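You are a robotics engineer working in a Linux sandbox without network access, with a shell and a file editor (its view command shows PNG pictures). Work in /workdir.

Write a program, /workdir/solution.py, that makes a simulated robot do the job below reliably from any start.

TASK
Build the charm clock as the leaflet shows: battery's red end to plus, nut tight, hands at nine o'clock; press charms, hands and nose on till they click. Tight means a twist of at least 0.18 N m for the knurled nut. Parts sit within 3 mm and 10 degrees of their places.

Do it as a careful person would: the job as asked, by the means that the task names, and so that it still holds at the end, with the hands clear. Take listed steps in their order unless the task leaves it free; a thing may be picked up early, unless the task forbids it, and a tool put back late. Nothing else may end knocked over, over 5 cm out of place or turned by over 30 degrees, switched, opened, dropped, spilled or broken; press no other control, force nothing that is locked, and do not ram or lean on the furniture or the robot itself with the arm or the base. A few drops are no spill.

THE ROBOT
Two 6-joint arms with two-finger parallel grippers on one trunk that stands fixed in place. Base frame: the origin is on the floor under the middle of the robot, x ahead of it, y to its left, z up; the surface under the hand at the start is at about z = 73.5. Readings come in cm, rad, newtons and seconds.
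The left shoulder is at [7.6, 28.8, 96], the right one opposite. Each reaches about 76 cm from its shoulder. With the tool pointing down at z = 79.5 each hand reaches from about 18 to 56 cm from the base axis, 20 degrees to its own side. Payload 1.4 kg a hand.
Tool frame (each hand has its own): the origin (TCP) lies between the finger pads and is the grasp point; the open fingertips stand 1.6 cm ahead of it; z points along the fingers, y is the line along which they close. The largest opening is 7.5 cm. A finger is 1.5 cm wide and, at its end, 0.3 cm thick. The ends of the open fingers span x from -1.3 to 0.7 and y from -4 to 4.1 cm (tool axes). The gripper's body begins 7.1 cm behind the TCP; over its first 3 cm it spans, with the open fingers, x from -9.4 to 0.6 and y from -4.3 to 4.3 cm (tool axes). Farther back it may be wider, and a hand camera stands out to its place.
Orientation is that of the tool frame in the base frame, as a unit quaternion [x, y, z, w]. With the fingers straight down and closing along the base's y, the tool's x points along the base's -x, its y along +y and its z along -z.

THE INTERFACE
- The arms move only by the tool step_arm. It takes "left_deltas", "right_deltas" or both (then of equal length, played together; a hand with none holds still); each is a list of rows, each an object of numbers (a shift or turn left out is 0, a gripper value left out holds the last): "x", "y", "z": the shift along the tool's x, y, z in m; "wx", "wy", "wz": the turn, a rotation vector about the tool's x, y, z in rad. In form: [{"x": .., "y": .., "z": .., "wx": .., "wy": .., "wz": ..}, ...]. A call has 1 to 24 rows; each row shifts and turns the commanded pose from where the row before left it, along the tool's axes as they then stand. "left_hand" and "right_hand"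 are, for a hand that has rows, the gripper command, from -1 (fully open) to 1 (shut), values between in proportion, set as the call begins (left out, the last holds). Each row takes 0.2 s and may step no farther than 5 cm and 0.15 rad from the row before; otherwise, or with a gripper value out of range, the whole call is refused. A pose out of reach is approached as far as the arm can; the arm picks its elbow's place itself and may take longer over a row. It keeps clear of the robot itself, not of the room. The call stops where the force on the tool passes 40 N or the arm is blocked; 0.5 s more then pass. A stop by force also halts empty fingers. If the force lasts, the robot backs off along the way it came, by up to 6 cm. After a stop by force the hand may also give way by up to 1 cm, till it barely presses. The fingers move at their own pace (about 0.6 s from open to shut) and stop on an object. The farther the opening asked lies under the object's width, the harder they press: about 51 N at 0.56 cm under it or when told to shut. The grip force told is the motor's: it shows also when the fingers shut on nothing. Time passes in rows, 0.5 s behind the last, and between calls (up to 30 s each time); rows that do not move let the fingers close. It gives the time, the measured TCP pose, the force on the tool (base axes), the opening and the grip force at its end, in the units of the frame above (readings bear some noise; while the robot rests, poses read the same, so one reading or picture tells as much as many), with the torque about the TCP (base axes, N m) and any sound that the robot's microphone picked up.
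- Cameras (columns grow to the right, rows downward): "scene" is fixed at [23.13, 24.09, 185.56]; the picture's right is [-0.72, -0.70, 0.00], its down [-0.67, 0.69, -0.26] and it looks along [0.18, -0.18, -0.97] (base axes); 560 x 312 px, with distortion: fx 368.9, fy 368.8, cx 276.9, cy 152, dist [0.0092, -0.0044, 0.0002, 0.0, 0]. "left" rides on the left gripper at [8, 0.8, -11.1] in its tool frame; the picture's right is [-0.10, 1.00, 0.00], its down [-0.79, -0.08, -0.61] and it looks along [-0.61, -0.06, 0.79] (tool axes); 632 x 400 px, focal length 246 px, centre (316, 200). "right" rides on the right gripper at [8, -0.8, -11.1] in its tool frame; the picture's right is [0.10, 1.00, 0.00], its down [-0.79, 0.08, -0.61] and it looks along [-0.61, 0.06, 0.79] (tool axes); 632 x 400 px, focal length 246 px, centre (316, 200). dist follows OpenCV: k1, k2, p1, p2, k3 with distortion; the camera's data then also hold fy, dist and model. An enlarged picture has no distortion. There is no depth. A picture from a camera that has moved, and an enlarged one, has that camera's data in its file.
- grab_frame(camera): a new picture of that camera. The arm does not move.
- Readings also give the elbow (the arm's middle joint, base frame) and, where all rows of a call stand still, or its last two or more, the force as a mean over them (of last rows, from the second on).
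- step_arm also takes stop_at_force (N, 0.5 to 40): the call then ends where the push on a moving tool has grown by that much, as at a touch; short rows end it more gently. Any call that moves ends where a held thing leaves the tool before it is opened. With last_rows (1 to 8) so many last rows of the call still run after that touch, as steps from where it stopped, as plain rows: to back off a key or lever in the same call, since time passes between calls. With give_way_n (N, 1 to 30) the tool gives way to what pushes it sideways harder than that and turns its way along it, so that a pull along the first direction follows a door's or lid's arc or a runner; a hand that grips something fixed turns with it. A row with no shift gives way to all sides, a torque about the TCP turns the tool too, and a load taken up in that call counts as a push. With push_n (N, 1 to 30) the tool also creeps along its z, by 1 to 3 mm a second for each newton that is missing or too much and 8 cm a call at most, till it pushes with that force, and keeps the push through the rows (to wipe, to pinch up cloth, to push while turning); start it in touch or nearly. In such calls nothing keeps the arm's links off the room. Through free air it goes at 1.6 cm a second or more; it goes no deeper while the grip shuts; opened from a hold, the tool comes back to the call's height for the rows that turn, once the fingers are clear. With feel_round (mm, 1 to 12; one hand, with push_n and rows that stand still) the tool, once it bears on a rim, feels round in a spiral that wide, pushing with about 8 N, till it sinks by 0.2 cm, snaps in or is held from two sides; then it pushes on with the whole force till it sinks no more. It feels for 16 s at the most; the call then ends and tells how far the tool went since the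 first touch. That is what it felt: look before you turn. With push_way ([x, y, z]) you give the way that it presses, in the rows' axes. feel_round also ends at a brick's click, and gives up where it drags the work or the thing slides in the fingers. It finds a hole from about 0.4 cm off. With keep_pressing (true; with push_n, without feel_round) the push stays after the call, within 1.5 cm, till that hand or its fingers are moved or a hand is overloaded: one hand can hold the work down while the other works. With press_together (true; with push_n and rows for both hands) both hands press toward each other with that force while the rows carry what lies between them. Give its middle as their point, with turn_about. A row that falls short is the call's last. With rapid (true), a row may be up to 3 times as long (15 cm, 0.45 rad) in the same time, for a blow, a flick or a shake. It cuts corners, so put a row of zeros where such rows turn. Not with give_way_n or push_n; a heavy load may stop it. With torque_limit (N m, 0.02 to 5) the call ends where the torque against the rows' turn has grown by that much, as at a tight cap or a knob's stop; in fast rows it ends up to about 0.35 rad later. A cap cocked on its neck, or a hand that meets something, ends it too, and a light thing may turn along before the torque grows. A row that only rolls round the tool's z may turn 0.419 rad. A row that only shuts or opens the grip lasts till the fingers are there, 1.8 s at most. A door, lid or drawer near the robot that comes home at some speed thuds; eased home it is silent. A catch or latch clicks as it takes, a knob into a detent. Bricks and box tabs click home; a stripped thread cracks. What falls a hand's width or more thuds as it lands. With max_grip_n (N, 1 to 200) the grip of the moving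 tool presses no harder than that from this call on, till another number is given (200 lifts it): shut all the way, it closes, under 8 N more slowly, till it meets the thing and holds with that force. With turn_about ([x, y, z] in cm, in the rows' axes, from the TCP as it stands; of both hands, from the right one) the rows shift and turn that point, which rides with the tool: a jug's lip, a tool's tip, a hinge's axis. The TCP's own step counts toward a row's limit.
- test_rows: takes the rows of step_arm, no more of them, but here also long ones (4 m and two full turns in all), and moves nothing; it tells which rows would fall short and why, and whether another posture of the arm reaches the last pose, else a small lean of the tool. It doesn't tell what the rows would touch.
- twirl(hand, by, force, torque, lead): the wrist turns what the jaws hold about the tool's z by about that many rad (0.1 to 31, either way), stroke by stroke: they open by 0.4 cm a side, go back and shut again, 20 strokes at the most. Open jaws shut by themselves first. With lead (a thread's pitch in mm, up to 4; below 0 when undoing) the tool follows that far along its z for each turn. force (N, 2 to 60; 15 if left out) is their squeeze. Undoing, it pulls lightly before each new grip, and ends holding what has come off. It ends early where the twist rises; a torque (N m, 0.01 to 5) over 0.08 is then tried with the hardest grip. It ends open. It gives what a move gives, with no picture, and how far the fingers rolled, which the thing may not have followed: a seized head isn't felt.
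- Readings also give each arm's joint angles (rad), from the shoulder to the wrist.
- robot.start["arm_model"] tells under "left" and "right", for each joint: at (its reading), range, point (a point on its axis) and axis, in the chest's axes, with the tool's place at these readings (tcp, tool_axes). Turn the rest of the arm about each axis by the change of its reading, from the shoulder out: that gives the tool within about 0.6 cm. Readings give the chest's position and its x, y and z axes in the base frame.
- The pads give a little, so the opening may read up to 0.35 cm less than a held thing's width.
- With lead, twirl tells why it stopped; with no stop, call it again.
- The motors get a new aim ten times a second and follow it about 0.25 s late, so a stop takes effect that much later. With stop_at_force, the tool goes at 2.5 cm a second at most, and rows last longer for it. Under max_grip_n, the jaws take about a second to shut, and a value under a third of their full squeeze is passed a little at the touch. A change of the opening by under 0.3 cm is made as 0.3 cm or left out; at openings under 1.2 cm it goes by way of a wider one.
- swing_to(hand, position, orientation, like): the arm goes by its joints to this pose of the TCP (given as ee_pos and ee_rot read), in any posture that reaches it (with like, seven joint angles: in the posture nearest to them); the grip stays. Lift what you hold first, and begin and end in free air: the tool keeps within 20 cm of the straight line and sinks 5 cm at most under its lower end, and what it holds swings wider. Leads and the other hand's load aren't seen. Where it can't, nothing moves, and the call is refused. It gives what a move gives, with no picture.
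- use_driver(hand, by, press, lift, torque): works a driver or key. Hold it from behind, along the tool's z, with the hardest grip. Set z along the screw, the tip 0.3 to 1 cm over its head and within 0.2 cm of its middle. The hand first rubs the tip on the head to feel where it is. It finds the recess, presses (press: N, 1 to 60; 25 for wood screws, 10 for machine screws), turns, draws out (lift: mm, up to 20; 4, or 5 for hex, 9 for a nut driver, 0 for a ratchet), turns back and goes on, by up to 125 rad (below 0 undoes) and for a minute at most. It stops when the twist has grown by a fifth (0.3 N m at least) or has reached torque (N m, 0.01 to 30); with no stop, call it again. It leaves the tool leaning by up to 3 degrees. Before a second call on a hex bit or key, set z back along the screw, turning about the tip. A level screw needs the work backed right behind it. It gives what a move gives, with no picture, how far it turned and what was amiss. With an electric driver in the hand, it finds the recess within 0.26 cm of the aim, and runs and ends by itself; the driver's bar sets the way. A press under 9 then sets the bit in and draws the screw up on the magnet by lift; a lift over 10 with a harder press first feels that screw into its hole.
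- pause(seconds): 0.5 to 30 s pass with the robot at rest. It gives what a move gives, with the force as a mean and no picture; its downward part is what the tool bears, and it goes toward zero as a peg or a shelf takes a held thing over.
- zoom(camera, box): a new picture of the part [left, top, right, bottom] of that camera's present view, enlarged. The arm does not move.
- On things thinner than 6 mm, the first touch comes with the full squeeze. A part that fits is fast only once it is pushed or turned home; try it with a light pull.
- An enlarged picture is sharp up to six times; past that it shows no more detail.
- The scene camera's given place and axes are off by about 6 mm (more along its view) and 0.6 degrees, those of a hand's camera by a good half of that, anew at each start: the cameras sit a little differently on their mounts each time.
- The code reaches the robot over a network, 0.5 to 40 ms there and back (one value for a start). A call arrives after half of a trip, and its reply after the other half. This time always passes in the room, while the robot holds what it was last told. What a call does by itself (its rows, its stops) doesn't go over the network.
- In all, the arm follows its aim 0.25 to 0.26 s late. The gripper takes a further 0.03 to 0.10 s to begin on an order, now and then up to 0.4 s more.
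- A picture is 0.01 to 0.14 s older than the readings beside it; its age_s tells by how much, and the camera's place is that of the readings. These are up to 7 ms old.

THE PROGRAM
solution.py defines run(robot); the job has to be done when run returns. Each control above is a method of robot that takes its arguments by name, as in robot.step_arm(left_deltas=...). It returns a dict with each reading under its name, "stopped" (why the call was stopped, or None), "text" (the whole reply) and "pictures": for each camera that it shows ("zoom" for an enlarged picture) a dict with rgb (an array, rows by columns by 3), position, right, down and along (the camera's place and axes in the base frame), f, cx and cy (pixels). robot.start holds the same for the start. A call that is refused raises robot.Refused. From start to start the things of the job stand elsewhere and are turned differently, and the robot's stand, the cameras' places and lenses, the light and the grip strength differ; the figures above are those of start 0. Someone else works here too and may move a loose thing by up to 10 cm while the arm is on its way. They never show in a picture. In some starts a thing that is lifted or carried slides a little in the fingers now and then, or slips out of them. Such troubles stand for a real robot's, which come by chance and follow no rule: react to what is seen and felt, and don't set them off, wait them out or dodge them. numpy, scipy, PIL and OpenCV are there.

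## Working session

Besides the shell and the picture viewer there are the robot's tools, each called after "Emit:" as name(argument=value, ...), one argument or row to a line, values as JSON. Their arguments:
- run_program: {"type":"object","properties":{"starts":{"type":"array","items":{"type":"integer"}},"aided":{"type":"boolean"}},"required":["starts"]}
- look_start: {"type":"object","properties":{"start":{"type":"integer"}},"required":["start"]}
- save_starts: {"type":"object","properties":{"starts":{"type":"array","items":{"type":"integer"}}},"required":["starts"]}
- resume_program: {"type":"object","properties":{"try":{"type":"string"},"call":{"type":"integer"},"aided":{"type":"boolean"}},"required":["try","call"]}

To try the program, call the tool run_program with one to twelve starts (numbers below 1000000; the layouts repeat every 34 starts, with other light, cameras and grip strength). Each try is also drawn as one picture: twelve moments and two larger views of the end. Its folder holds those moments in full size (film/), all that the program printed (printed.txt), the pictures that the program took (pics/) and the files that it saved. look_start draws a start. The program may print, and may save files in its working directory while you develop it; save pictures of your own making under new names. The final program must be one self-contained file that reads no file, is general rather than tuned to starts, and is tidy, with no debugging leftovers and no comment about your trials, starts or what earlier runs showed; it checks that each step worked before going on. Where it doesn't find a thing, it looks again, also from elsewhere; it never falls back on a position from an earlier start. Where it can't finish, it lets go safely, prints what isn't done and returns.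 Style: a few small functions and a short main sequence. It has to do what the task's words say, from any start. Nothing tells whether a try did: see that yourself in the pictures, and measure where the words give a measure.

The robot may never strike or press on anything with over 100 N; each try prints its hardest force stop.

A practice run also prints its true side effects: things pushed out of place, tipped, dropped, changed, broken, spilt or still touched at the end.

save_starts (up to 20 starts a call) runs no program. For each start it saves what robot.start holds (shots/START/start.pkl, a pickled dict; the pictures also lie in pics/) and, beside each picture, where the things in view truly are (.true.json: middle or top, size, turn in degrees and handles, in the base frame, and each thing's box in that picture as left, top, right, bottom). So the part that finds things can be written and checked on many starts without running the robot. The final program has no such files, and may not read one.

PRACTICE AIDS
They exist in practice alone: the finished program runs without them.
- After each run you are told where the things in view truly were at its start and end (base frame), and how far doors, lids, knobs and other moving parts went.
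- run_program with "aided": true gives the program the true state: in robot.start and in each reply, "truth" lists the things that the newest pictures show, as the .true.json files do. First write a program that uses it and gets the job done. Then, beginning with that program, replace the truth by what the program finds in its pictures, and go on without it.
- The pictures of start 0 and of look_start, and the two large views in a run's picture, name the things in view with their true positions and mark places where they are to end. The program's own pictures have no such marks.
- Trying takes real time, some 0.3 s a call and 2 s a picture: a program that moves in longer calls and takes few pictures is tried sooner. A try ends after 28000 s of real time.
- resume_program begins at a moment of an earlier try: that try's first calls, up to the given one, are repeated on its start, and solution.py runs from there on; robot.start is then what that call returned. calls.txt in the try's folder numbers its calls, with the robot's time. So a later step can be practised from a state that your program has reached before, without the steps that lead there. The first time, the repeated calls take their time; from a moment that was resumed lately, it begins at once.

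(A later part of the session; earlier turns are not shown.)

```bash
cd /workdir; wc -l src/*; cat src/a_geometry* src/d_arm*
```

```text
   78 src/a_geometry.py
  288 src/b_models.py
  262 src/c_vision.py
  233 src/d_arm.py
  106 src/e_calibrate.py
  229 src/f_bench.py
  103 src/g_plan.py
  185 src/h_handle.py
  161 src/i_fit.py
   53 src/j_main.py
 1698 total
"""Builds the charm clock in the leaflet's order: battery, dial, nut, bears, hearts, stars, hands, nose.

Parts are found by matching solid models to the pictures. Each arm calibrates itself on the clock's base,
and every fit is steered by the hand camera. Lengths are in cm, poses are 4 x 4 matrices in the base frame.
"""
from collections import namedtuple
from dataclasses import dataclass

import cv2
import numpy as np
from numpy.linalg import inv, norm
from scipy import ndimage
from scipy.optimize import least_squares
from scipy.spatial.transform import Rotation

TABLE = 73.5


class Trouble(Exception):
    """A step did not work out."""


# ---------------------------------------------------------------- geometry

def turn(axis, angle):
    """Pose(s) that turn about the x, y or z axis (0, 1, 2)."""
    angle = np.asarray(angle, float)
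    pose = np.tile(np.eye(4), angle.shape + (1, 1))
    i, j = (axis + 1) % 3, (axis + 2) % 3
    pose[..., i, i] = pose[..., j, j] = np.cos(angle)
    pose[..., j, i], pose[..., i, j] = np.sin(angle), -np.sin(angle)
    return pose


def shift(x=0.0, y=0.0, z=0.0):
    pose = np.eye(4)
    pose[:3, 3] = x, y, z
    return pose


def flat(x, y, z, yaw):
    return shift(x, y, z) @ turn(2, yaw)


def twist(six):
    """The pose for a shift and a rotation vector."""
    pose = shift(*six[:3])
    pose[:3, :3] = Rotation.from_rotvec(six[3:]).as_matrix()
    return pose


def untwist(pose):
    return np.concatenate([pose[..., :3, 3], Rotation.from_matrix(pose[..., :3, :3]).as_rotvec()], -1)


def carry(pose, points):
    """Points moved by one pose, or by each of many."""
    if pose.ndim == 2:
        return np.asarray(points) @ pose[:3, :3].T + pose[:3, 3]
    return np.asarray(points) @ pose[..., :3, :3].swapaxes(-1, -2) + pose[..., None, :3, 3]


def yaw_of(pose):
    return np.arctan2(pose[1, 0] - pose[0, 1], pose[0, 0] + pose[1, 1])


def lean_of(pose):
    return np.arccos(np.clip(pose[2, 2], -1, 1))


def wrap(angle, period=2 * np.pi):
    return (angle + period / 2) % period - period / 2


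def apart(a, b):
    return norm(a[:2, 3] - b[:2, 3])


# ---------------------------------------------------------------- the arms

SHOULDERS = {'left': shift(6, 30, 96), 'right': shift(6, -30, 96)}
UPPER_ARM, FOREARM, FOREARM_BEND, WRIST = 26.4, np.hypot(24.5, 6), np.arctan2(6, 24.5), 7.4
FLANGE = turn(1, np.pi) @ shift(4.4, 0, 16.63)
LOWEST = np.array([-2.0, -1.5, FOREARM_BEND + 0.15, -1.5, -1.45, -2.0])
HIGHEST = np.array([2.0, 2.0, 2.9, 1.5, 1.45, 2.0])
FRICTION_LAG, LOADED_LAG = np.array([7, 4, 6, 6, 6.5, 6]) / 1000, np.array([0, 9, 0, 0, 0, 0]) / 1000
BACKLASH = np.array([2.7, 0, 0, 0, 1, 0.5]) / 1000
STIFFNESS = np.array([80, 80, 80, 10, 10, 10]) * 100
WIDE_OPEN, FINGERTIP, PAD = 7.5, 1.6, np.array([-0.05, 0, 1.25])
HOVER, CRUISE = 4.0, TABLE + 11


def forward(shoulder, joints):
    """The tool's pose(s) for six joint angles."""
    q = np.moveaxis(joints, -1, 0)
    return (shoulder @ turn(2, q[0]) @ shift(2) @ turn(1, q[1]) @ shift(z=UPPER_ARM) @ turn(1, q[2])
            @ shift(-6, 0, 24.5) @ turn(1, q[3]) @ shift(z=WRIST) @ turn(1, -np.pi) @ turn(0, q[4]) @ turn(2, q[5]) @ FLANGE)


def inverse(shoulder, pose, least_bend=0.0):
    """The joint angles for the tool's pose(s). Where that is too far, the arm stretches toward it."""
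    wrist = inv(shoulder) @ pose @ inv(FLANGE)
    swing = np.arctan2(wrist[..., 1, 3], wrist[..., 0, 3])
    m = turn(2, -swing) @ wrist
    dip = np.pi + np.arctan2(m[..., 0, 2], m[..., 2, 2])
    out, up = m[..., 0, 3] - 2 - WRIST * np.sin(dip), m[..., 2, 3] - WRIST * np.cos(dip)
    cosine = (out ** 2 + up ** 2 - UPPER_ARM ** 2 - FOREARM ** 2) / (2 * UPPER_ARM * FOREARM)
    bend = np.arccos(np.clip(cosine, -1, np.cos(least_bend)))
    lift = np.arctan2(out, up) - np.arctan2(FOREARM * np.sin(bend), UPPER_ARM + FOREARM * np.cos(bend))
    return np.stack([swing, lift, bend + FOREARM_BEND, dip - lift - bend - FOREARM_BEND,
                     np.arcsin(np.clip(-m[..., 1, 2], -1, 1)), np.arctan2(m[..., 1, 0], m[..., 1, 1])], -1)


def pointing(heading, pitch):
    """The tool's turn: fingers down, leaning forward by pitch, the camera looking along heading."""
    return turn(2, heading) @ turn(1, np.pi - np.asarray(pitch))


def hand_points(opening):
    """Points on the fingers, the gripper's body and its camera, in the tool frame."""
    points = [block(7.2, 10.2, -2.2, 2.2, -12.4), block(7.2, 8.7, -2.2, 2.2, -10.2), block(-9.4, 1, -5, 5, -7.1)]
    for z in (1.6, 1.4, 1.0, 0.5, 0, -1, -2, -3, -4, -5.2):
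        back, front, thick = (np.interp(-z, -FINGER[:, 0], column) for column in FINGER.T[1:])
        points += [[(x, side * (opening / 2 + y), z) for x in np.linspace(back, front, 5) for y in (0, thick) for side in (-1, 1)]]
    return np.vstack(points)


def as_rows(poses):
    steps = [untwist(inv(a) @ b) * [0.01, 0.01, 0.01, 1, 1, 1] for a, b in zip(poses, poses[1:])]
    return [dict(zip(('x', 'y', 'z', 'wx', 'wy', 'wz'), map(float, step))) for step in steps]


class Arm:
    """One arm with its camera. Its joints and poses are the true ones: the readings, corrected by the calibration."""

    def __init__(self, robot, side):
        self.robot, self.side, self.shoulder = robot, side, SHOULDERS[side]
        self.offsets, self.sag, self.reading = np.zeros(6), np.zeros(2), None
        self.lag = self.load = np.zeros(6)
        self.clicked = False
        self.note(robot.start)
        data = robot.start['pictures'][side]
        self.given_lens = self.lens = inv(self.pose) @ camera_pose(data)
        self.focal, self.centre, self.size = data['f'], (data['cx'], data['cy']), np.array(data['rgb'].shape[1::-1])

    def note(self, reply):
        pose = shift(*reply[self.side + '_ee_pos'])
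        pose[:3, :3] = Rotation.from_quat(reply[self.side + '_ee_rot']).as_matrix()
        motors = inverse(SHOULDERS[self.side], pose)
        self.reading = motors if self.reading is None else np.clip(self.reading, motors - BACKLASH, motors + BACKLASH)
        self.opening, self.torque, self.reply = reply[self.side + '_width'], reply[self.side + '_wrist_torque'][2], reply
        self.clicked |= any(sound in str(reply.get('heard')) for sound in ('snap', 'click'))

    def errors(self, joints):
        """What the true joint angles have more than the readings."""
        errors = np.zeros_like(joints) + self.offsets
        errors[..., 1] += self.sag[0] * (np.sin(joints[..., 1]) - 0.5)
        errors[..., 3] += self.sag[1] * np.sin(joints[..., 1:4].sum(-1))
        return errors

    @property
    def joints(self):
        return self.reading + self.errors(self.reading)

    @property
    def pose(self):
        return forward(self.shoulder, self.joints)

    def margin(self, poses):
        """How far (rad) the joints stay from their limits at the pose(s); below 0 it is out of reach.

        The elbow's room counts less, as a stretched arm is unsteady.
        """
        joints = inverse(self.shoulder, poses)
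        reading = joints - self.errors(joints)
        return np.minimum((np.minimum(reading, joints) - LOWEST) * [1, 1, 0.45, 1, 1, 1], HIGHEST - reading).min(-1)

    def send(self, rows, opening=None, **options):
        if opening is not None:
            options[self.side + '_hand'] = float(np.clip(1 - 2 * opening / WIDE_OPEN, -1, 1))
        self.note(self.robot.step_arm(**{self.side + '_deltas': rows}, **options))
        if self.reply['stopped'] or 'now the measured' in self.reply['text']:
            self.lag = self.load = np.zeros(6)
        log('step', self, rows=rows, options=options)  # DBG
        return self.reply['stopped']

    def give(self, joints, push):
        """How far the aims must lie past these angles for the soft joints to press the fingers straight down."""
        steps = forward(self.shoulder, joints + 1e-4 * np.eye(6)) - forward(self.shoulder, joints)
        return -push * (steps @ np.r_[PAD, 1])[:, 2] / 1e-4 / STIFFNESS

    def follow(self, path, push=None, stride=4.0, rest=1, least=1, **options):
        """Goes through a list of joint angles. The last aim leads by as much as friction will hold each joint back.

        With push (N, 0 too) the hand expects to bear on something, and presses down with that force.
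        """
        path = np.vstack([self.reading, np.clip(path - self.errors(np.array(path)), LOWEST, HIGHEST)])
        last = path[-1] - path[-2]
        way, far = np.sign(last), abs(last) > 0.015
        friction = FRICTION_LAG + LOADED_LAG * abs(np.sin(path[-1, 1]))
        carried = self.lag if push is not None else np.clip(self.lag, -2.5 * friction, 2.5 * friction)
        slack = friction - carried * way
        loads = [self.load] + [self.give(joints, push or 0) for joints in path[1:]]
        aims = path + loads + np.array([self.lag] + [carried] * (len(path) - 1))
        aims[-1] += way * np.where(far, slack, np.maximum(slack, 0.001) * np.clip(abs(last) / 0.002, 0, 1) ** 2)
        rows = []
        for a, b in zip(aims, aims[1:]):
            poses = forward(self.shoulder, np.linspace(a, b, 9))
            length = sum(max(norm(six[:3]) / stride, norm(six[3:]) / 0.12) for six in map(untwist, inv(poses[:-1]) @ poses[1:]))
            count = max(int(max(length, abs(b - a)[:3].max() / 0.12)) + 1, least)
            rows += as_rows(forward(self.shoulder, np.linspace(a, b, count + 1)))
        rows += [{'x': 0}] * rest
        for first in range(0, len(rows), 24):
            if self.send(rows[first:first + 24], **options):
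                return self.reply['stopped']
        self.load, self.lag = loads[-1], aims[-1] - loads[-1] - self.reading
        if push is None:
            self.lag = np.where(far, friction * way, np.clip(self.lag, -2.5 * friction, 2.5 * friction))
        return None

    def press(self, push):
        """Presses down with a force from where the hand is."""
        self.follow([self.joints], push, stride=0.8, rest=2)

    def relax(self):
        """Takes back the aims' lead, so that nothing jumps when the fingers move."""
        aims = np.linspace(self.reading + self.lag + self.load, self.reading, 4)
        if not self.send(as_rows(forward(self.shoulder, aims))):
            self.lag, self.load = aims[-1] - self.reading, np.zeros(6)

    def line(self, pose):
        """Joint angles along the straight way from here to a pose."""
        start = self.pose
        way = untwist(inv(start) @ pose)
        count = int(max(norm(way[:3]) / 2, norm(way[3:]) / 0.1)) + 1
        return [inverse(self.shoulder, start @ twist(way * (k + 1) / count), 0.2) for k in range(count)]

    def go(self, path, **options):
        if path and self.follow(path, **options):
            raise Trouble(f'the {self.side} arm met something: {self.reply["stopped"]}')

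    def move(self, pose, **options):
        self.go(self.line(pose), **options)

    def lift(self, height=HOVER):
        self.move(shift(z=height) @ self.pose, least=2, rest=2)

    def come_down(self, pose, **options):
        """Goes to a pose from just above it, so that friction holds the joints back in a known way."""
        self.move(shift(z=1.0) @ pose, least=3, **options)
        self.move(pose, least=4, rest=3)

    def miss(self, pose):
        """How far the finger pads are from where they would be at that pose."""
        return (self.pose - pose)[:3] @ np.r_[PAD, 1]

    def raised(self, joints, height):
        """The posture nearest to this one in which no part of the hand is below that height."""
        for _ in range(4):
            pose = forward(self.shoulder, joints)
            missing = height - carry(pose, hand_points(WIDE_OPEN))[:, 2].min()
            if missing > 0.05:
                joints = inverse(self.shoulder, shift(z=missing) @ pose, 0.35)
                joints = np.clip(joints - self.offsets, LOWEST, HIGHEST) + self.offsets
        return joints

    def travel(self, pose, **options):
        """Goes up, across above everything on the table, and down to a pose."""
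        heights = np.linspace(TABLE, CRUISE, 4)[1:]
        start, goal = self.joints, inverse(self.shoulder, pose, 0.3)
        up, down = ([self.raised(joints, height) for height in heights] for joints in (start, goal))
        across = [self.raised(joints, CRUISE) for joints in np.linspace(up[-1], down[-1], 6)[1:-1]]
        path = [start] + up + across + down[::-1] + [goal]
        self.go([b for a, b in zip(path, path[1:]) if norm(a - b) > 1e-3], rest=2, **options)

    def park(self):
        outward = np.sign(self.shoulder[1, 3])
        pose = shift(20, 52 * outward, 98) @ pointing(outward, 0)
        if apart(self.pose, pose) > 3:
            self.travel(pose)

    def grip(self, opening, **options):
        before = self.reading
        if not self.send([{'x': 0}] * 3, opening, **options):
            self.lag = self.lag + before - self.reading

    def shut(self):
        """Shuts the fingers gently, so that nothing is flicked away, and then squeezes."""
        self.relax()
        self.grip(0, max_grip_n=6)
        self.grip(0, max_grip_n=200)

    def wait(self):
        self.send([{'x': 0}] * 4)

    def look(self, points=None, box=None):
        """A picture, enlarged to take in these points or that box."""
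        camera = self.pose @ self.lens
        if points is not None:
            pixels = Picture(np.zeros((8, 8, 3)), self.focal, self.centre, camera).project(points)
            box = np.clip([pixels.min(0), pixels.max(0)], 0, self.size).ravel()
        if box is None:
            data = self.robot.grab_frame(camera=self.side)['pictures'][self.side]
        else:
            half = self.size / 2 * np.clip(np.max(np.subtract(box[2:], box[:2]) / self.size), 1 / 5, 0.99)
            middle = np.clip(np.add(box[2:], box[:2]) / 2, half, self.size - half)
            data = self.robot.zoom(camera=self.side, box=[*map(float, middle - half), *map(float, middle + half)])['pictures']['zoom']
        log('pic', self, data=data)  # DBG
        return Picture(data['rgb'], data['f'], (data['cx'], data['cy']), camera, moved(finger_model(self.opening), self.pose))
```

```bash
cd /workdir; cat src/e_cal* src/f_bench* 
```

```text
# ---------------------------------------------------------------- calibration

def viewpoints(arm, place, count):
    """Well spread poses from which the hand camera sees a place clear of the fingers."""
    outward = np.arctan2(*(place - arm.shoulder[:3, 3])[1::-1])
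    for distances in ((24, 29), (24, 29, 35, 42)):
        grid = np.meshgrid(outward + np.linspace(-1.5, 1.5, 11), np.linspace(-0.3, 0.75, 8), (-0.25, 0, 0.25), distances)
        heading, pitch, roll, distance = (axis.ravel() for axis in grid)
        poses = pointing(heading, pitch) @ turn(0, roll)
        sight = carry(arm.lens, distance[:, None] * [0, -0.3, 0.95])
        poses[:, :3, 3] = place - (poses[:, :3, :3] @ sight[..., None])[..., 0]
        hand = carry(poses, hand_points(WIDE_OPEN))
        poses = poses[(arm.margin(poses) > 0.14) & (hand[..., 2].min(1) > CRUISE + 1) & (hand[..., 0].min(1) > 20)]
        if len(poses) > 35:
            break
    joints, chosen = inverse(arm.shoulder, poses) * [1, 1, 1, 1.5, 1.5, 0.7], [arm.joints]
    for _ in range(min(count, len(poses))):
        index = norm(joints[:, None] - chosen, axis=2).min(1).argmax() if len(chosen) > 1 else norm(joints - joints.mean(0), axis=1).argmin()
        chosen.append(joints[index])
        yield poses[index]


def around(thing, margin):
    """Points that enclose a thing with a margin."""
    points = points_of(thing.model)
    low, high = points.min(0), points.max(0)
    return carry(thing.pose, prism(oval(*(high - low)[:2] / 2 + margin, *(high + low)[:2] / 2), low[2], high[2]))


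def find_large(picture, name, yaws=None, level=0.0):
    """The base or the dial in a picture whose camera pose may be some degrees off."""
    even, mat, view = against_mat(picture)
    fits = [identify(picture, even, view, name, place + [0, 0, level], 5, (3, 3, 3, 0.1, 0.1, 0.2), 1.2, yaws)
            for place, area, _ in blobs(picture, even, mat, view) if 120 < area < 900]
    log_text('large', name, [round(thing.share, 2) for thing in fits])  # DBG
    return max((thing for thing in fits if thing.share > 0.72), key=lambda thing: thing.score, default=None)


# What is calibrated, as usual value and spread: joint offsets, sag, the shoulder's mount, the camera's mount.
USUAL = np.r_[np.zeros(6), 0.009, 0.01, 0, 0, -0.5, 0, -0.01, np.zeros(6)]
SPREAD = np.r_[0.01, 0.015, 0.015, 0.07, 0.04, 0.04, 0.005, 0.005, 3, 3, 0.6, 0.008, 0.008, [0.3] * 3, [0.006] * 3]


def adjust(arm, sightings, base, first):
    """Fits an arm's errors to its sightings of the base and of its own fingers. Returns each sighting's misfit.

    The first arm also places the base.
    """
    readings, bases, fingers = map(np.array, zip(*sightings))
    start, ahead = base.pose, np.array([0, 0.7, 1.3, 1.14, 0, 0])

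    def misfit(values):
        own = USUAL + SPREAD * values[3:]
        arm.offsets, arm.sag, arm.lens = own[:6], own[6:8], twist(own[13:]) @ arm.given_lens
        arm.shoulder = SHOULDERS[arm.side] @ twist(np.r_[own[8:13], 0])
        base.pose = flat(*start[:2, 3] + values[:2] * first, TABLE, yaw_of(start) + values[2] * first)
        seen = inv(base.pose) @ forward(arm.shoulder, readings + arm.errors(readings)) @ arm.lens @ bases
        return np.r_[np.ravel(np.c_[untwist(seen) / [0.07, 0.07, 0.06, 0.003, 0.003, 0.003],
                                    untwist(arm.lens @ fingers) / [0.08, 0.04, 0.08, 0.02, 0.02, 0.01]]),
                     (forward(arm.shoulder, ahead + arm.errors(ahead)) - forward(SHOULDERS[arm.side], ahead))[:2, 3] / 0.8,
                     values[:3] / 10, values[3:]]

    fit = least_squares(misfit, np.zeros(3 + len(USUAL)))
    fit = least_squares(misfit, fit.x, loss='soft_l1', f_scale=2)
    log_text('cal', len(sightings), np.sqrt(np.mean(fit.fun[:-24] ** 2)), base.pose[:2, 3], np.degrees(arm.offsets), fit.x[9:])  # DBG
    return norm(misfit(fit.x)[:12 * len(sightings)].reshape(-1, 12), axis=1)


def find_fingers(arm, picture):
    """Where a picture shows the fingers, and the share of their outline."""
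    fits = []
    for step in np.vstack([np.zeros(3), np.eye(3), -np.eye(3)]):
        start = arm.pose @ shift(*0.8 * step)
        fits.append(refine(picture, finger_model(arm.opening), arm.pose, [1] * 3 + [0.02] * 3, 1.5, before=[], start=start))
        if fits[-1][1] > 0.8:
            break
    return max(fits, key=lambda fit: fit[1])


def calibrate(arm, base, first):
    """Calibrates an arm from several views of the base."""
    sightings = []
    for pose in viewpoints(arm, base.pose[:3, 3], 14):
        arm.travel(pose)
        arm.grip(WIDE_OPEN)
        tag('cal')  # DBG
        picture = arm.look(np.vstack([around(base, 1.5 if len(sightings) > 1 else 5), carry(arm.pose, block(0, 0, -4.5, 4.5, -1, 2))]))
        if len(sightings) > 1:
            seen = Thing('base', *refine(picture, base.model, base.pose, (1, 1, 1, 0.04, 0.04, 0.04), 1.2))
        else:
            seen = find_large(picture, 'base', yaw_of(base.pose) + np.array([-0.1, 0, 0.1]))
        fingers, share = find_fingers(arm, picture)
        log_text('seen', seen and seen.share, share)  # DBG
        if seen and seen.share > 0.68 and share > 0.65:
            sightings.append((arm.reading, *inv(picture.camera) @ [seen.pose, fingers]))
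            misfits = adjust(arm, sightings, base, first)
            if len(sightings) > 5 and misfits.max() > 5:
                log_text('OUTLIER', misfits)  # DBG
                del sightings[misfits.argmax()]
                adjust(arm, sightings, base, first)
        if len(sightings) == 8:
            break
    if len(sightings) < 5:
        raise Trouble(f'the {arm.side} arm could not be calibrated')


# ---------------------------------------------------------------- what lies where

def lookouts(side):
    """Poses from which an arm's camera covers its half of the table, from ever more sides."""
    for y, heading in ((22, 0), (6, -0.5), (38, 0.5)):
        for x, z, pitch in ((42, 97, 0), (29, 98, -0.25), (52, 95, 0.3)):
            yield shift(x, y * side, z) @ pointing(heading * side, pitch)


class Bench:
    """The two arms, and what is known of the things on the table."""

    def __init__(self, robot):
        self.arms = [Arm(robot, 'left'), Arm(robot, 'right')]
        self.base, self.load, self.tight = None, None, False
        self.loose, self.fitted, self.tried, self.upset = [], [], [], set()
        self.dice = np.random.default_rng(0)

    def use(self, arm):
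        for other in self.arms:
            if other is not arm:
                other.park()

    def set_up(self):
        """Finds the base, calibrates both arms on it and looks the table over."""
        self.use(self.arms[0])
        base = self.find_base(self.arms[0])
        for arm, side in zip(self.arms, (1, -1)):
            self.use(arm)
            calibrate(arm, base, side == 1)
            for pose in list(lookouts(side))[:3]:
                self.scan(arm, pose, ['dial', *SMALL_PARTS])
        self.base = base

    def find_base(self, arm):
        for pose in lookouts(1):
            arm.travel(pose)
            tag('find')  # DBG
            base = find_large(arm.look(), 'base')
            if base:
                return base
        raise Trouble('the base is not to be seen')

    def scan(self, arm, pose, names):
        self.use(arm)
        arm.travel(pose, opening=WIDE_OPEN)
        tag('tile')  # DBG
        if 'dial' in names and not self.known('dial'):
            self.loose += filter(None, [find_large(arm.look(), 'dial')])
        width, height = arm.size / 2
        for left in (0, width / 2, width):
            self.notice(arm.look(box=[left, 0, left + width, height]), set(names) - {'dial'})

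    def kinds(self, names):
        """The kinds to look for. After a mishap, a part may lie any way up."""
        return [kind for kind in KINDS if kind in names or part_of(kind) in self.upset.intersection(names)]

    def notice(self, picture, names):
        for thing in spot(picture, self.kinds(names)):
            rivals = [other for other in self.loose if thing.overlaps(other)]
            if all(thing.score > other.score or self.surplus(thing.part) < 0 < self.surplus(other.part) for other in rivals):
                self.loose = [other for other in self.loose if other not in rivals] + [thing]

    def look_around(self, arm, place, name):
        """Looks for a thing that is not where it was: at once from here, then from above that place."""
        self.notice(arm.look(), [name])
        for pose in list(viewpoints(arm, np.r_[place[:2], TABLE], 2)):
            arm.travel(pose, opening=WIDE_OPEN)
            tag('around')  # DBG
            if name == 'dial':
                self.loose += filter(None, [None if self.known(name) else find_large(arm.look(), name)])
            else:
                self.notice(arm.look(place + prism(oval(13), 0)), [name])

    def look_on_clock(self, arm, name):
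        """Looks for a thing that may have fallen on the clock."""
        self.use(arm)
        place = next(step.place for step in STEPS if step.name == name)
        level = DIAL_SEAT + DIAL_FACE if self.fitted[1:] else BASE_TOP
        places = np.vstack([prism(oval(7.5, count=9), level), [[0, 0, max(level, DIAL_SEAT)], place[:3, 3]]])
        for pose in list(viewpoints(arm, self.base.pose[:3, 3], 3)):
            arm.travel(pose, opening=WIDE_OPEN)
            self.locate(arm, reach=1.2)
            tag('onclock')  # DBG
            picture, clock = arm.look(around(self.base, 4)), moved(self.clock(), self.base.pose)
            even, _, view = against_mat(picture)
            even = erased(picture, even, clock)
            fits = [identify(picture, even, view, name, place, 3.5, LEANING, 0.3, behind=clock) for place in carry(self.base.pose, places)]
            fitted = [Thing(thing.name, self.base.pose @ thing.pose) for thing in self.fitted if thing.name == name]
            best = max(fits, key=lambda fit: fit.score * (not any(map(fit.overlaps, fitted + self.known(name)))))
            log_text('on clock', name, best.share, best.likeness, (inv(self.base.pose) @ best.pose)[:3, 3], np.degrees(lean_of(best.pose)))  # DBG
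            if best.share > 0.55 and best.score > 0.8:
                return self.loose.append(best)

    def known(self, name):
        """The best seen loose things of a name, as many as are still needed."""
        things = sorted((thing for thing in self.loose if thing.part == name), key=lambda thing: -thing.score)
        return things[:len(things) - self.surplus(name)]

    def surplus(self, name):
        """How many more things of a name seem to lie about than are still needed."""
        return sum(thing.part == name for thing in self.loose) - sum(step.name == name for step in STEPS[len(self.fitted):])

    def find(self, name):
        """The loose things of a name. If none is known, the arms search the table."""
        for poses in zip(lookouts(-1), lookouts(1)):
            for arm, pose in zip(self.arms[::-1], poses):
                pose = shift(*self.dice.uniform([-3, -6, -3], [3, 6, 0])) @ pose
                if not self.known(name) and arm.margin(pose) > 0:
                    self.scan(arm, pose, [name])
        for arm in self.arms:
            if not self.known(name) and name != 'dial':
                self.look_on_clock(arm, name)
        if not self.known(name):
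            self.upset.add(name)
            raise Trouble(f'no {name} is to be seen')
        return self.known(name)

    def bears(self, thing):
        """Whether a loose thing lies on the clock."""
        return thing.pose[2, 3] > TABLE + 0.7 and apart(thing.pose, self.base.pose) < 11 + thing.radius

    def resting(self, thing):
        """A loose thing's pose, set level on the table unless it lies on the clock."""
        return thing.pose if self.bears(thing) else flat(*thing.pose[:2, 3], TABLE, yaw_of(thing.pose))

    def surroundings(self, thing):
        """What shows behind a loose thing, and how far it may lie from where it was seen."""
        return (moved(self.clock(), self.base.pose), LEANING) if self.bears(thing) else ((), LYING)

    def confirm(self, arm, thing):
        """Looks at a loose thing from close by and corrects its pose. Tells whether it is still there."""
        tag('hover')  # DBG
        picture, (behind, spread) = arm.look(around(thing, 2)), self.surroundings(thing)
        even, _, view = against_mat(picture)
        place, reach = np.r_[thing.middle[:2], thing.pose[2, 3] if behind else TABLE], 0.6 if behind or thing.radius > 9 else 0.25
        matched = identify(picture, erased(picture, even, behind), view, thing.name, place, 2, spread, reach, behind=behind)
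        refitted = Thing(thing.name, *refine(picture, thing.model, thing.pose, spread, 2 * reach, behind))
        seen = max(matched, refitted, key=lambda fit: fit.share + 0.1 * (fit is matched))
        log_text('hover', thing.name, matched.share, matched.likeness, refitted.share, (seen.middle - thing.middle), np.degrees(wrap(yaw_of(seen.pose) - yaw_of(thing.pose))), 'z', seen.pose[2, 3] - TABLE)  # DBG
        others = [] if seen.share > 0.7 or behind else filter(seen.overlaps, spot(picture, self.kinds(SMALL_PARTS)))
        others = [other for other in others if other.name != thing.name and other.share > seen.share + 0.2]
        self.loose += others
        if others: log_text('MISTAKEN', others[0].name, others[0].share)  # DBG
        if others or seen.share < 0.4:
            return False
        thing.pose = min(seen.turns(), key=lambda pose: norm(pose[:3, :3] - thing.pose[:3, :3]))
        return True

    def clock(self):
        """A model of the clock as far as it is built. What may sit a little off its place is not traced."""
        names = [thing.name for thing in self.fitted]
        layers = [] if 'dial' in names else list(self.base.model)
        for thing in self.fitted[names.index('dial') if 'dial' in names else 0:]:
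            layers += [layer._replace(traced=layer.traced and thing.name == 'dial') for layer in thing.layers]
        stacked = [points_of(thing.layers)[:, 2].max() for thing in self.fitted if not thing.pose[:2, 3].any()]
        return layers + (shaft_model(max(stacked)) if stacked else [])

    def locate(self, arm, before=(), reach=0.6):
        """Corrects the clock's pose from where the hand is, as the base may slide. Tells whether it was seen."""
        prior = flat(*self.base.pose[:2, 3], TABLE, yaw_of(self.base.pose))
        for widen in (1, 2.5):
            tag('clock')  # DBG
            picture = arm.look(around(self.base, 1.5))
            pose, share = refine(picture, self.clock(), prior, (0.6, 0.6, 0.25, 0.01, 0.01, 0.06), reach * widen,
                                 before=[*before, *picture.fingers], start=self.base.pose)
            log_text('clock', share, untwist(inv(self.base.pose) @ pose) * [1, 1, 1, 57.3, 57.3, 57.3], 'z', pose[2, 3] - TABLE)  # DBG
            if share > 0.5:
                self.base.pose = pose
                return True
            arm.wait()
        return False

    def find_clock(self, arm):
        """Looks for the clock from high above, wherever it may have got to."""
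        mounted = any(thing.name == 'dial' for thing in self.fitted)
        self.use(arm)
        for pose in list(viewpoints(arm, self.base.pose[:3, 3], 4)):
            arm.travel(pose, opening=WIDE_OPEN)
            if self.locate(arm, reach=1.2):
                return
            seen = find_large(arm.look(), 'dial' if mounted else 'base', level=DIAL_SEAT * mounted)
            if seen:
                self.base.pose = flat(*seen.pose[:2, 3], TABLE, yaw_of(seen.pose))
                if self.locate(arm, reach=1.5):
                    return
        raise Trouble('the clock is not to be seen')

    def relief(self, without, additions=()):
        lying = [layer for thing in self.loose if thing is not without for layer in thing.layers]
        return Relief(moved([*self.clock(), *additions], self.base.pose), lying)


class Relief:
    """A map of how high things stand, and a second one that leaves a wide berth round the clock."""
    CELL, CORNER, SHAPE = 0.2, np.array([0, -80]), (450, 800)
    BEAM_FRONT, BEAM_LOW, BEAM_TOP = 17.2, 78.7, 86.5

    def __init__(self, clock, others):
        clock, others = self.draw(clock), self.draw(others)
        self.heights = cv2.dilate(np.maximum(clock, others), np.ones((3, 3), np.uint8))
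        self.berth = cv2.dilate(clock + (clock > TABLE), cv2.getStructuringElement(cv2.MORPH_ELLIPSE, (9, 9)))

    def draw(self, layers):
        heights = np.full(self.SHAPE, TABLE, np.float32)
        for piece in sorted((piece for layer in layers for piece in layer.pieces), key=lambda piece: piece[:, 2].max()):
            cv2.fillConvexPoly(heights, cv2.convexHull(np.array(self.cells(piece)[::-1]).T.copy()), float(piece[:, 2].max()))
        return heights

    def cells(self, points):
        cells = np.clip(np.round((points[..., :2] - self.CORNER) / self.CELL), 0, np.subtract(self.SHAPE, 1))
        return tuple(np.moveaxis(cells.astype(np.int32), -1, 0))

    def blocked(self, points, heights):
        """For each set of points: the share that lies below a map, or in the beam that carries the arms."""
        beam = (points[..., 0] < self.BEAM_FRONT) & (points[..., 2] > self.BEAM_LOW)
        return (points[..., 2] < np.maximum(heights[self.cells(points)] + 0.1, self.BEAM_TOP * beam)).mean(-1)

    def free_spots(self, radius):
        """Places on the mat, within easy reach, that have nothing standing within that radius."""
        room = ndimage.distance_transform_edt(self.heights <= TABLE) * self.CELL
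        places = np.array([(x, y, TABLE) for x in range(24, 54, 2) for y in range(-36, 46, 2)])
        rooms, spots = room[self.cells(places)], []
        for index in np.argsort(-np.minimum(rooms, radius + 3) + 0.01 * norm(places[:, :2] - [32, 5], axis=1)):
            if rooms[index] > radius and all(norm(places[index] - spot) > 7 for spot in spots):
                spots.append(places[index])
        return spots[:12]
```

```bash
cd /workdir; cat src/g_plan* src/h_handle*
```

```text
# ---------------------------------------------------------------- choosing a hold

# A hold: the tool's pose in the part's frame, the part's width between the jaws, a cost, and whether it serves for fitting.
Hold = namedtuple('Hold', 'tool width cost exact')
# A move: with which arm and hold to take a thing, where to bring it, and whether that is its place on the clock.
Move = namedtuple('Move', 'cost thing arm hold stop final')
DETOUR, CRAMPED = 1.0, 20


def tool_on(grip, pitch):
    """The tool's pose in a part's frame for a grip."""
    tool = pointing(grip.heading, pitch)
    height = grip.tip - carry(tool, hand_points(0))[:, 2].min()
    return shift(*[grip.x, grip.y] - carry(tool, PAD)[:2], height) @ tool


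def holds_on(name, tried=()):
    """All holds on a kind of part. Those near one that was tried before cost more."""
    holds = []
    for pitch in np.radians([*range(-30, 50, 6), 51, 54]):
        for grip in KINDS[name].grips:
            tool = tool_on(grip, pitch)
            repeats = sum(norm((tool - other.tool)[:3, :3]) < 0.5 for other in tried)
            holds.append(Hold(tool, grip.width, grip.cost + 3 * (pitch - 0.05) ** 2 + 0.5 * max(repeats - 1, 0), grip.cost < 3))
    return holds


def sight_lines(arm, tools):
    """Points between the camera, as it hovers over each of these poses, and the near side of what lies there."""
    near, camera = carry(tools, [[1.3, -1, 1], [1.3, 1, 1]]), carry(tools, [arm.lens[:3, 3]]) + [0, 0, HOVER]
    return np.concatenate([near + share * (camera - near) for share in np.linspace(0.15, 0.9, 12)], axis=1)


def strain(arm, poses, holds, relief, gap):
    """For each pose of a part and each hold: how awkward that is for an arm; infinite where it cannot be done.

    The gap is what the fingers need to open. With a wide one the part is on the table, and the clock must be well away.
    """
    tools = np.reshape(poses, (-1, 1, 4, 4)) @ np.array([hold.tool for hold in holds])
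    margin = np.minimum(arm.margin(tools), arm.margin(shift(z=HOVER) @ tools))
    result = np.where(margin > 0.03, np.interp(margin, [0.03, 0.13, 0.25], [4, 0.6, 0]), np.inf)
    for index, hold in enumerate(holds):
        able = np.flatnonzero(result[:, index] < np.inf)
        if len(able):
            narrow, wide = (carry(tools[able, index], hand_points(hold.width + room)) for room in (gap, gap + 0.8))
            cost = 0.5 * (relief.blocked(wide, relief.heights) > 0)
            if gap > 0.5:
                share = relief.blocked(wide, relief.berth) + relief.blocked(sight_lines(arm, tools[able, index]), relief.heights)
                cost += CRAMPED * ((share > 0) + 3 * share)
            result[able, index] += np.where(relief.blocked(narrow, relief.heights) > 0, np.inf, cost)
    return result


def best_holds(arm, poses, holds, relief, gap, extra=0):
    """The cheapest holds for a part in any of its equal poses: cost, hold and pose of each."""
    costs = strain(arm, poses, holds, relief, gap) + [hold.cost for hold in holds] + extra
    return [(costs[:, index].min(), holds[index], poses[costs[:, index].argmin()])
            for index in np.argsort(costs.min(0)) if costs[:, index].min() < np.inf]


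def tipping_holds(arm, thing, stops, holds, relief):
    """The cheapest holds for tipping a fallen thing by nearly a quarter turn, over a stop where that can be done again."""
    tip = turn(0, -1.4 * np.sin(KINDS[thing.name].grips[0].heading))
    tip = shift(z=0.2 - carry(tip, points_of(thing.model))[:, 2].min()) @ tip
    leaning = [hold for hold in holds if hold.tool[2, 0] < -0.7]
    return best_holds(arm, stops @ tip, leaning, relief, 1.0, strain(arm, stops, leaning, relief, 1.0)) if stops else []


def route(bench, thing, goal, direct=True):
    """The cheapest next move toward the goal, or for a fallen thing toward lying upright.

    Where no single hold suits both ends, the thing is first set down on a free spot, turned to suit the next hold.
    """
    relief, room, holds = bench.relief(thing), bench.relief(thing, FINISHED), holds_on(thing.name, bench.tried)
    exact = [hold for hold in holds if hold.exact]
    stops = [flat(*spot, yaw) for spot in room.free_spots(thing.radius + 1.5) for yaw in np.radians(np.arange(0, 360, 15))]
    picks = {arm: best_holds(arm, [bench.resting(thing)], holds, relief, 1.0) for arm in bench.arms}
    fits = {arm: tipping_holds(arm, thing, stops, exact, relief) if thing.fallen
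            else best_holds(arm, Thing(thing.name, goal).turns(), exact, relief, 0.4) for arm in bench.arms}
    moves = [Move(cost + other, thing, arm, hold, pose, not thing.fallen) for arm in bench.arms for cost, hold, _ in picks[arm]
             for other, same, pose in fits[arm] if direct and same is hold]
    if stops and min((move.cost for move in moves), default=np.inf) > DETOUR:
        onward = np.full(len(stops), np.inf)
        for arm in bench.arms:
            if fits[arm]:
                costs, chosen, _ = zip(*fits[arm][:20])
                onward = np.minimum(onward, (strain(arm, stops, chosen, room, 1.0) + costs + [hold.cost for hold in chosen]).min(1))
        for arm in bench.arms:
            if picks[arm]:
                costs, chosen, _ = zip(*picks[arm][:30])
                total = 0.5 * (strain(arm, stops, chosen, relief, 1.0) + costs) + onward[:, None] + DETOUR
                total += 0.005 * np.array([[apart(stop, thing.pose)] for stop in stops])
                stop, index = np.unravel_index(total.argmin(), total.shape)
                moves.append(Move(total.min(), thing, arm, chosen[index], stops[stop], False))
    return min(moves, key=lambda move: move.cost, default=Move(np.inf, thing, *[None] * 4))


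def hemmed_in(bench, thing):
    """Whether the finished clock would keep both hands from a thing, or hide it from their cameras."""
    relief, holds = bench.relief(thing, FINISHED), holds_on(thing.name)
    return all(cost > CRAMPED for arm in bench.arms for cost, _, _ in best_holds(arm, [bench.resting(thing)], holds, relief, 1.4))


# ---------------------------------------------------------------- picking up and putting down

class Load:
    """A thing between an arm's fingers, with its pose in the tool frame."""

    def __init__(self, arm, thing, grasp):
        self.arm, self.thing, self.grasp = arm, thing, grasp

    @property
    def pose(self):
        return self.arm.pose @ self.grasp

    @property
    def layers(self):
        return moved(self.thing.model, self.pose)

    @property
    def gone(self):
        return self.arm.opening < 0.6

    @property
    def tips(self):
        """The fingertips' height above the thing's underside."""
        return carry(inv(self.grasp), hand_points(0))[:, 2].min()

    def tool_at(self, pose, above=0.0):
        return shift(z=above) @ pose @ inv(self.grasp)

    def height(self, pose):
        return self.pose[2, 3] - pose[2, 3]

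    def check(self, behind=()):
        """Looks at how the thing sits in the fingers, where it may have turned or slid."""
        if self.gone:
            raise Trouble(f'the {self.thing.part} slipped out')
        tag('held')  # DBG
        prior, model = self.pose, self.thing.model
        picture = self.arm.look(around(Thing(self.thing.name, prior), 0.7))
        fits = [refine(picture, model, prior, (0.3, 0.3, 0.15, 0.015, 0.015, 0.15), 0.4, behind)]
        if fits[0][1] < 0.55:
            guesses = [shift(*slide * self.arm.pose[:3, 0]) @ prior @ turn(2, yaw) for slide in (0, -0.5, 0.5) for yaw in (0, -0.3, 0.3)]
            fits += [refine(picture, model, guess, (0.4, 0.4, 0.25, 0.06, 0.06, 0.2), 0.5, behind) for guess in guesses]
        pose, share = max(fits, key=lambda fit: fit[1] + 0.1 * (fit is fits[0]))
        log_text('held', self.thing.name, [round(fit[1], 2) for fit in fits], untwist(inv(prior) @ pose) * [1, 1, 1, 57.3, 57.3, 57.3], self.arm.opening)  # DBG
        if share > 0.25:
            self.grasp = inv(self.arm.pose) @ pose
        return share > 0.25

    def let_go(self, gap):
        self.arm.relax()
        self.arm.grip(min(self.arm.opening + gap, WIDE_OPEN))
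        self.arm.lift()

    def put_down(self, stop):
        """Sets the thing down on the table. From a tipped stop it settles into its next stance."""
        self.arm.travel(self.tool_at(stop, 1.2))
        self.check()
        self.arm.follow(self.arm.line(self.tool_at(stop, -0.15)), least=4)
        pose, kind = self.pose, KINDS[self.thing.name]
        if self.thing.fallen and lean_of(stop) > 1:
            self.thing.name, pose = kind.tips_to, pose @ kind.stance @ inv(KINDS[kind.tips_to].stance)
        self.thing.pose = flat(*pose[:2, 3], TABLE, yaw_of(pose))
        log_text('put', self.pose[:3, 3] - stop[:3, 3], self.arm.reply[self.arm.side + '_contact_force'])  # DBG
        self.let_go(1.3)


def take_hold(bench, arm, thing, hold):
    """Brings the open fingers round a thing until a picture shows them well placed, and shuts them.

    Returns None if the thing is not held as planned.
    """
    opening, aim = min(hold.width + 1.4, WIDE_OPEN), np.zeros(3)
    behind, spread = bench.surroundings(thing)
    for attempt in range(7):
        arm.come_down(shift(*aim) @ thing.pose @ hold.tool, opening=opening)
        aim -= 0.4 * np.clip(arm.miss(thing.pose @ hold.tool), -0.3, 0.3)
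        tag('round')  # DBG
        pose, share = refine(arm.look(around(thing, 0.8)), thing.model, thing.pose, np.divide(spread, 2), 0.4, behind)
        log_text('   round', share, 'by reading', arm.miss(thing.pose @ hold.tool), 'seen', arm.miss(pose @ hold.tool))  # DBG
        if share > 0.35:
            thing.pose = pose
        miss = norm(arm.miss(thing.pose @ hold.tool) / [0.5, 0.5, 0.14 + 0.015 * attempt])
        if miss < 1:
            break
        arm.lift()
        if miss > 5 or attempt == 6:
            return None
    grasp = inv(arm.pose) @ thing.pose
    load = Load(arm, thing, shift(y=inv(hold.tool)[1, 3] - grasp[1, 3]) @ grasp)
    arm.shut()
    log_text('gripped', arm.opening, hold.width, arm.miss(thing.pose @ hold.tool), arm.reply[arm.side + '_grip_force'])  # DBG
    if not load.gone and (not hold.exact or abs(arm.opening + 0.1 - hold.width) < 0.45):
        seen = load.check(behind)
        log_text('   grasp error', (inv(load.grasp) - hold.tool)[:3] @ np.r_[PAD, 1], 'tips', load.tips)  # DBG
        if not hold.exact or seen and load.tips > KINDS[thing.name].least_tip:
            return load
    return load.let_go(opening - arm.opening)


def pick_up(bench, move):
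    """Takes a thing off the table. Returns None if it has to be looked at again first."""
    thing, arm, hold = move.thing, move.arm, move.hold
    bench.tried.append(hold)
    bench.use(arm)
    arm.travel(shift(z=HOVER) @ thing.pose @ hold.tool, opening=min(hold.width + 2, WIDE_OPEN))
    before = thing.pose
    if not bench.confirm(arm, thing):
        bench.loose.remove(thing)
        bench.look_around(arm, before[:3, 3], thing.part)
        return None
    if norm(untwist(inv(before) @ thing.pose) * [1, 1, 1, 0, 0, 5]) > 1.5:
        return None
    bench.load = take_hold(bench, arm, thing, hold)
    if bench.load:
        arm.lift()
    return bench.load


def next_move(bench, things, goal, direct=True):
    move = min((route(bench, thing, goal, direct) for thing in things), key=lambda move: move.cost - move.thing.score)
    if move.arm: log_text('route', move.thing.name, move.thing.pose[:2, 3], move.cost, move.arm.side, 'final' if move.final else move.stop[:2, 3], 'pitch', np.degrees(np.arcsin(-move.hold.tool[2, 0])), 'width', move.hold.width)  # DBG
    return move if move.cost < np.inf else None


def fetch(bench, step):
    """Takes up a step's part in a hold that suits its place. Returns the load and that place, turned to suit."""
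    for _ in range(14):
        things = bench.find(step.name)
        move = next_move(bench, things, bench.base.pose @ step.place)
        if not move:
            bench.loose = [thing for thing in bench.loose if thing not in things]
            raise Trouble(f'the {step.name} is out of reach')
        load = pick_up(bench, move)
        if load and move.final:
            return load, inv(bench.base.pose) @ move.stop
        if load:
            load.put_down(move.stop)
            bench.load = None
    raise Trouble(f'the {step.name} could not be taken up')


def bring_near(bench, step):
    """Moves the step's parts that would be hard to get at beside the finished clock."""
    for _ in range(6):
        things = [thing for thing in bench.known(step.name) if hemmed_in(bench, thing)]
        move = things and next_move(bench, things, bench.base.pose @ step.place, direct=False)
        if not move:
            return
        load = pick_up(bench, move)
        if load:
            load.put_down(move.stop)
            bench.load = None


def set_aside(bench):
    """Raises the hands, and sets down on a free spot what one of them still holds."""
    for arm in bench.arms:
        if arm.pose[2, 3] < CRUISE:
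            arm.relax()
            arm.follow([arm.raised(arm.joints, height) for height in np.linspace(arm.pose[2, 3], CRUISE, 6)], least=2)
    load = bench.load
    if load and not load.gone:
        relief = bench.relief(load.thing, FINISHED)
        stops = [flat(*spot, yaw_of(load.pose) + yaw) for spot in relief.free_spots(load.thing.radius + 1.5) for yaw in (0, -0.8, 0.8)]
        choices = best_holds(load.arm, stops, [Hold(inv(load.grasp), load.arm.opening, 0, False)], relief, 1.0)
        load.put_down(choices[0][2] if choices else load.thing.pose)
        bench.load = None


def recover(bench):
    """After a mishap: frees the hands, looks for what has slipped, and finds the clock anew."""
    if bench.load:
        bench.upset.add(bench.load.thing.part)
    set_aside(bench)
    load, bench.load = bench.load, None
    if load:
        name, place, count = load.thing.part, load.pose[:3, 3], len(bench.known(load.thing.part))
        bench.loose.remove(load.thing)
        bench.look_around(load.arm, place, name)
        if len(bench.known(name)) < count and name != 'dial':
            bench.look_on_clock(load.arm, name)
    if bench.base and not any(map(bench.bears, bench.known('dial'))):
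        bench.find_clock(bench.arms[0])
```

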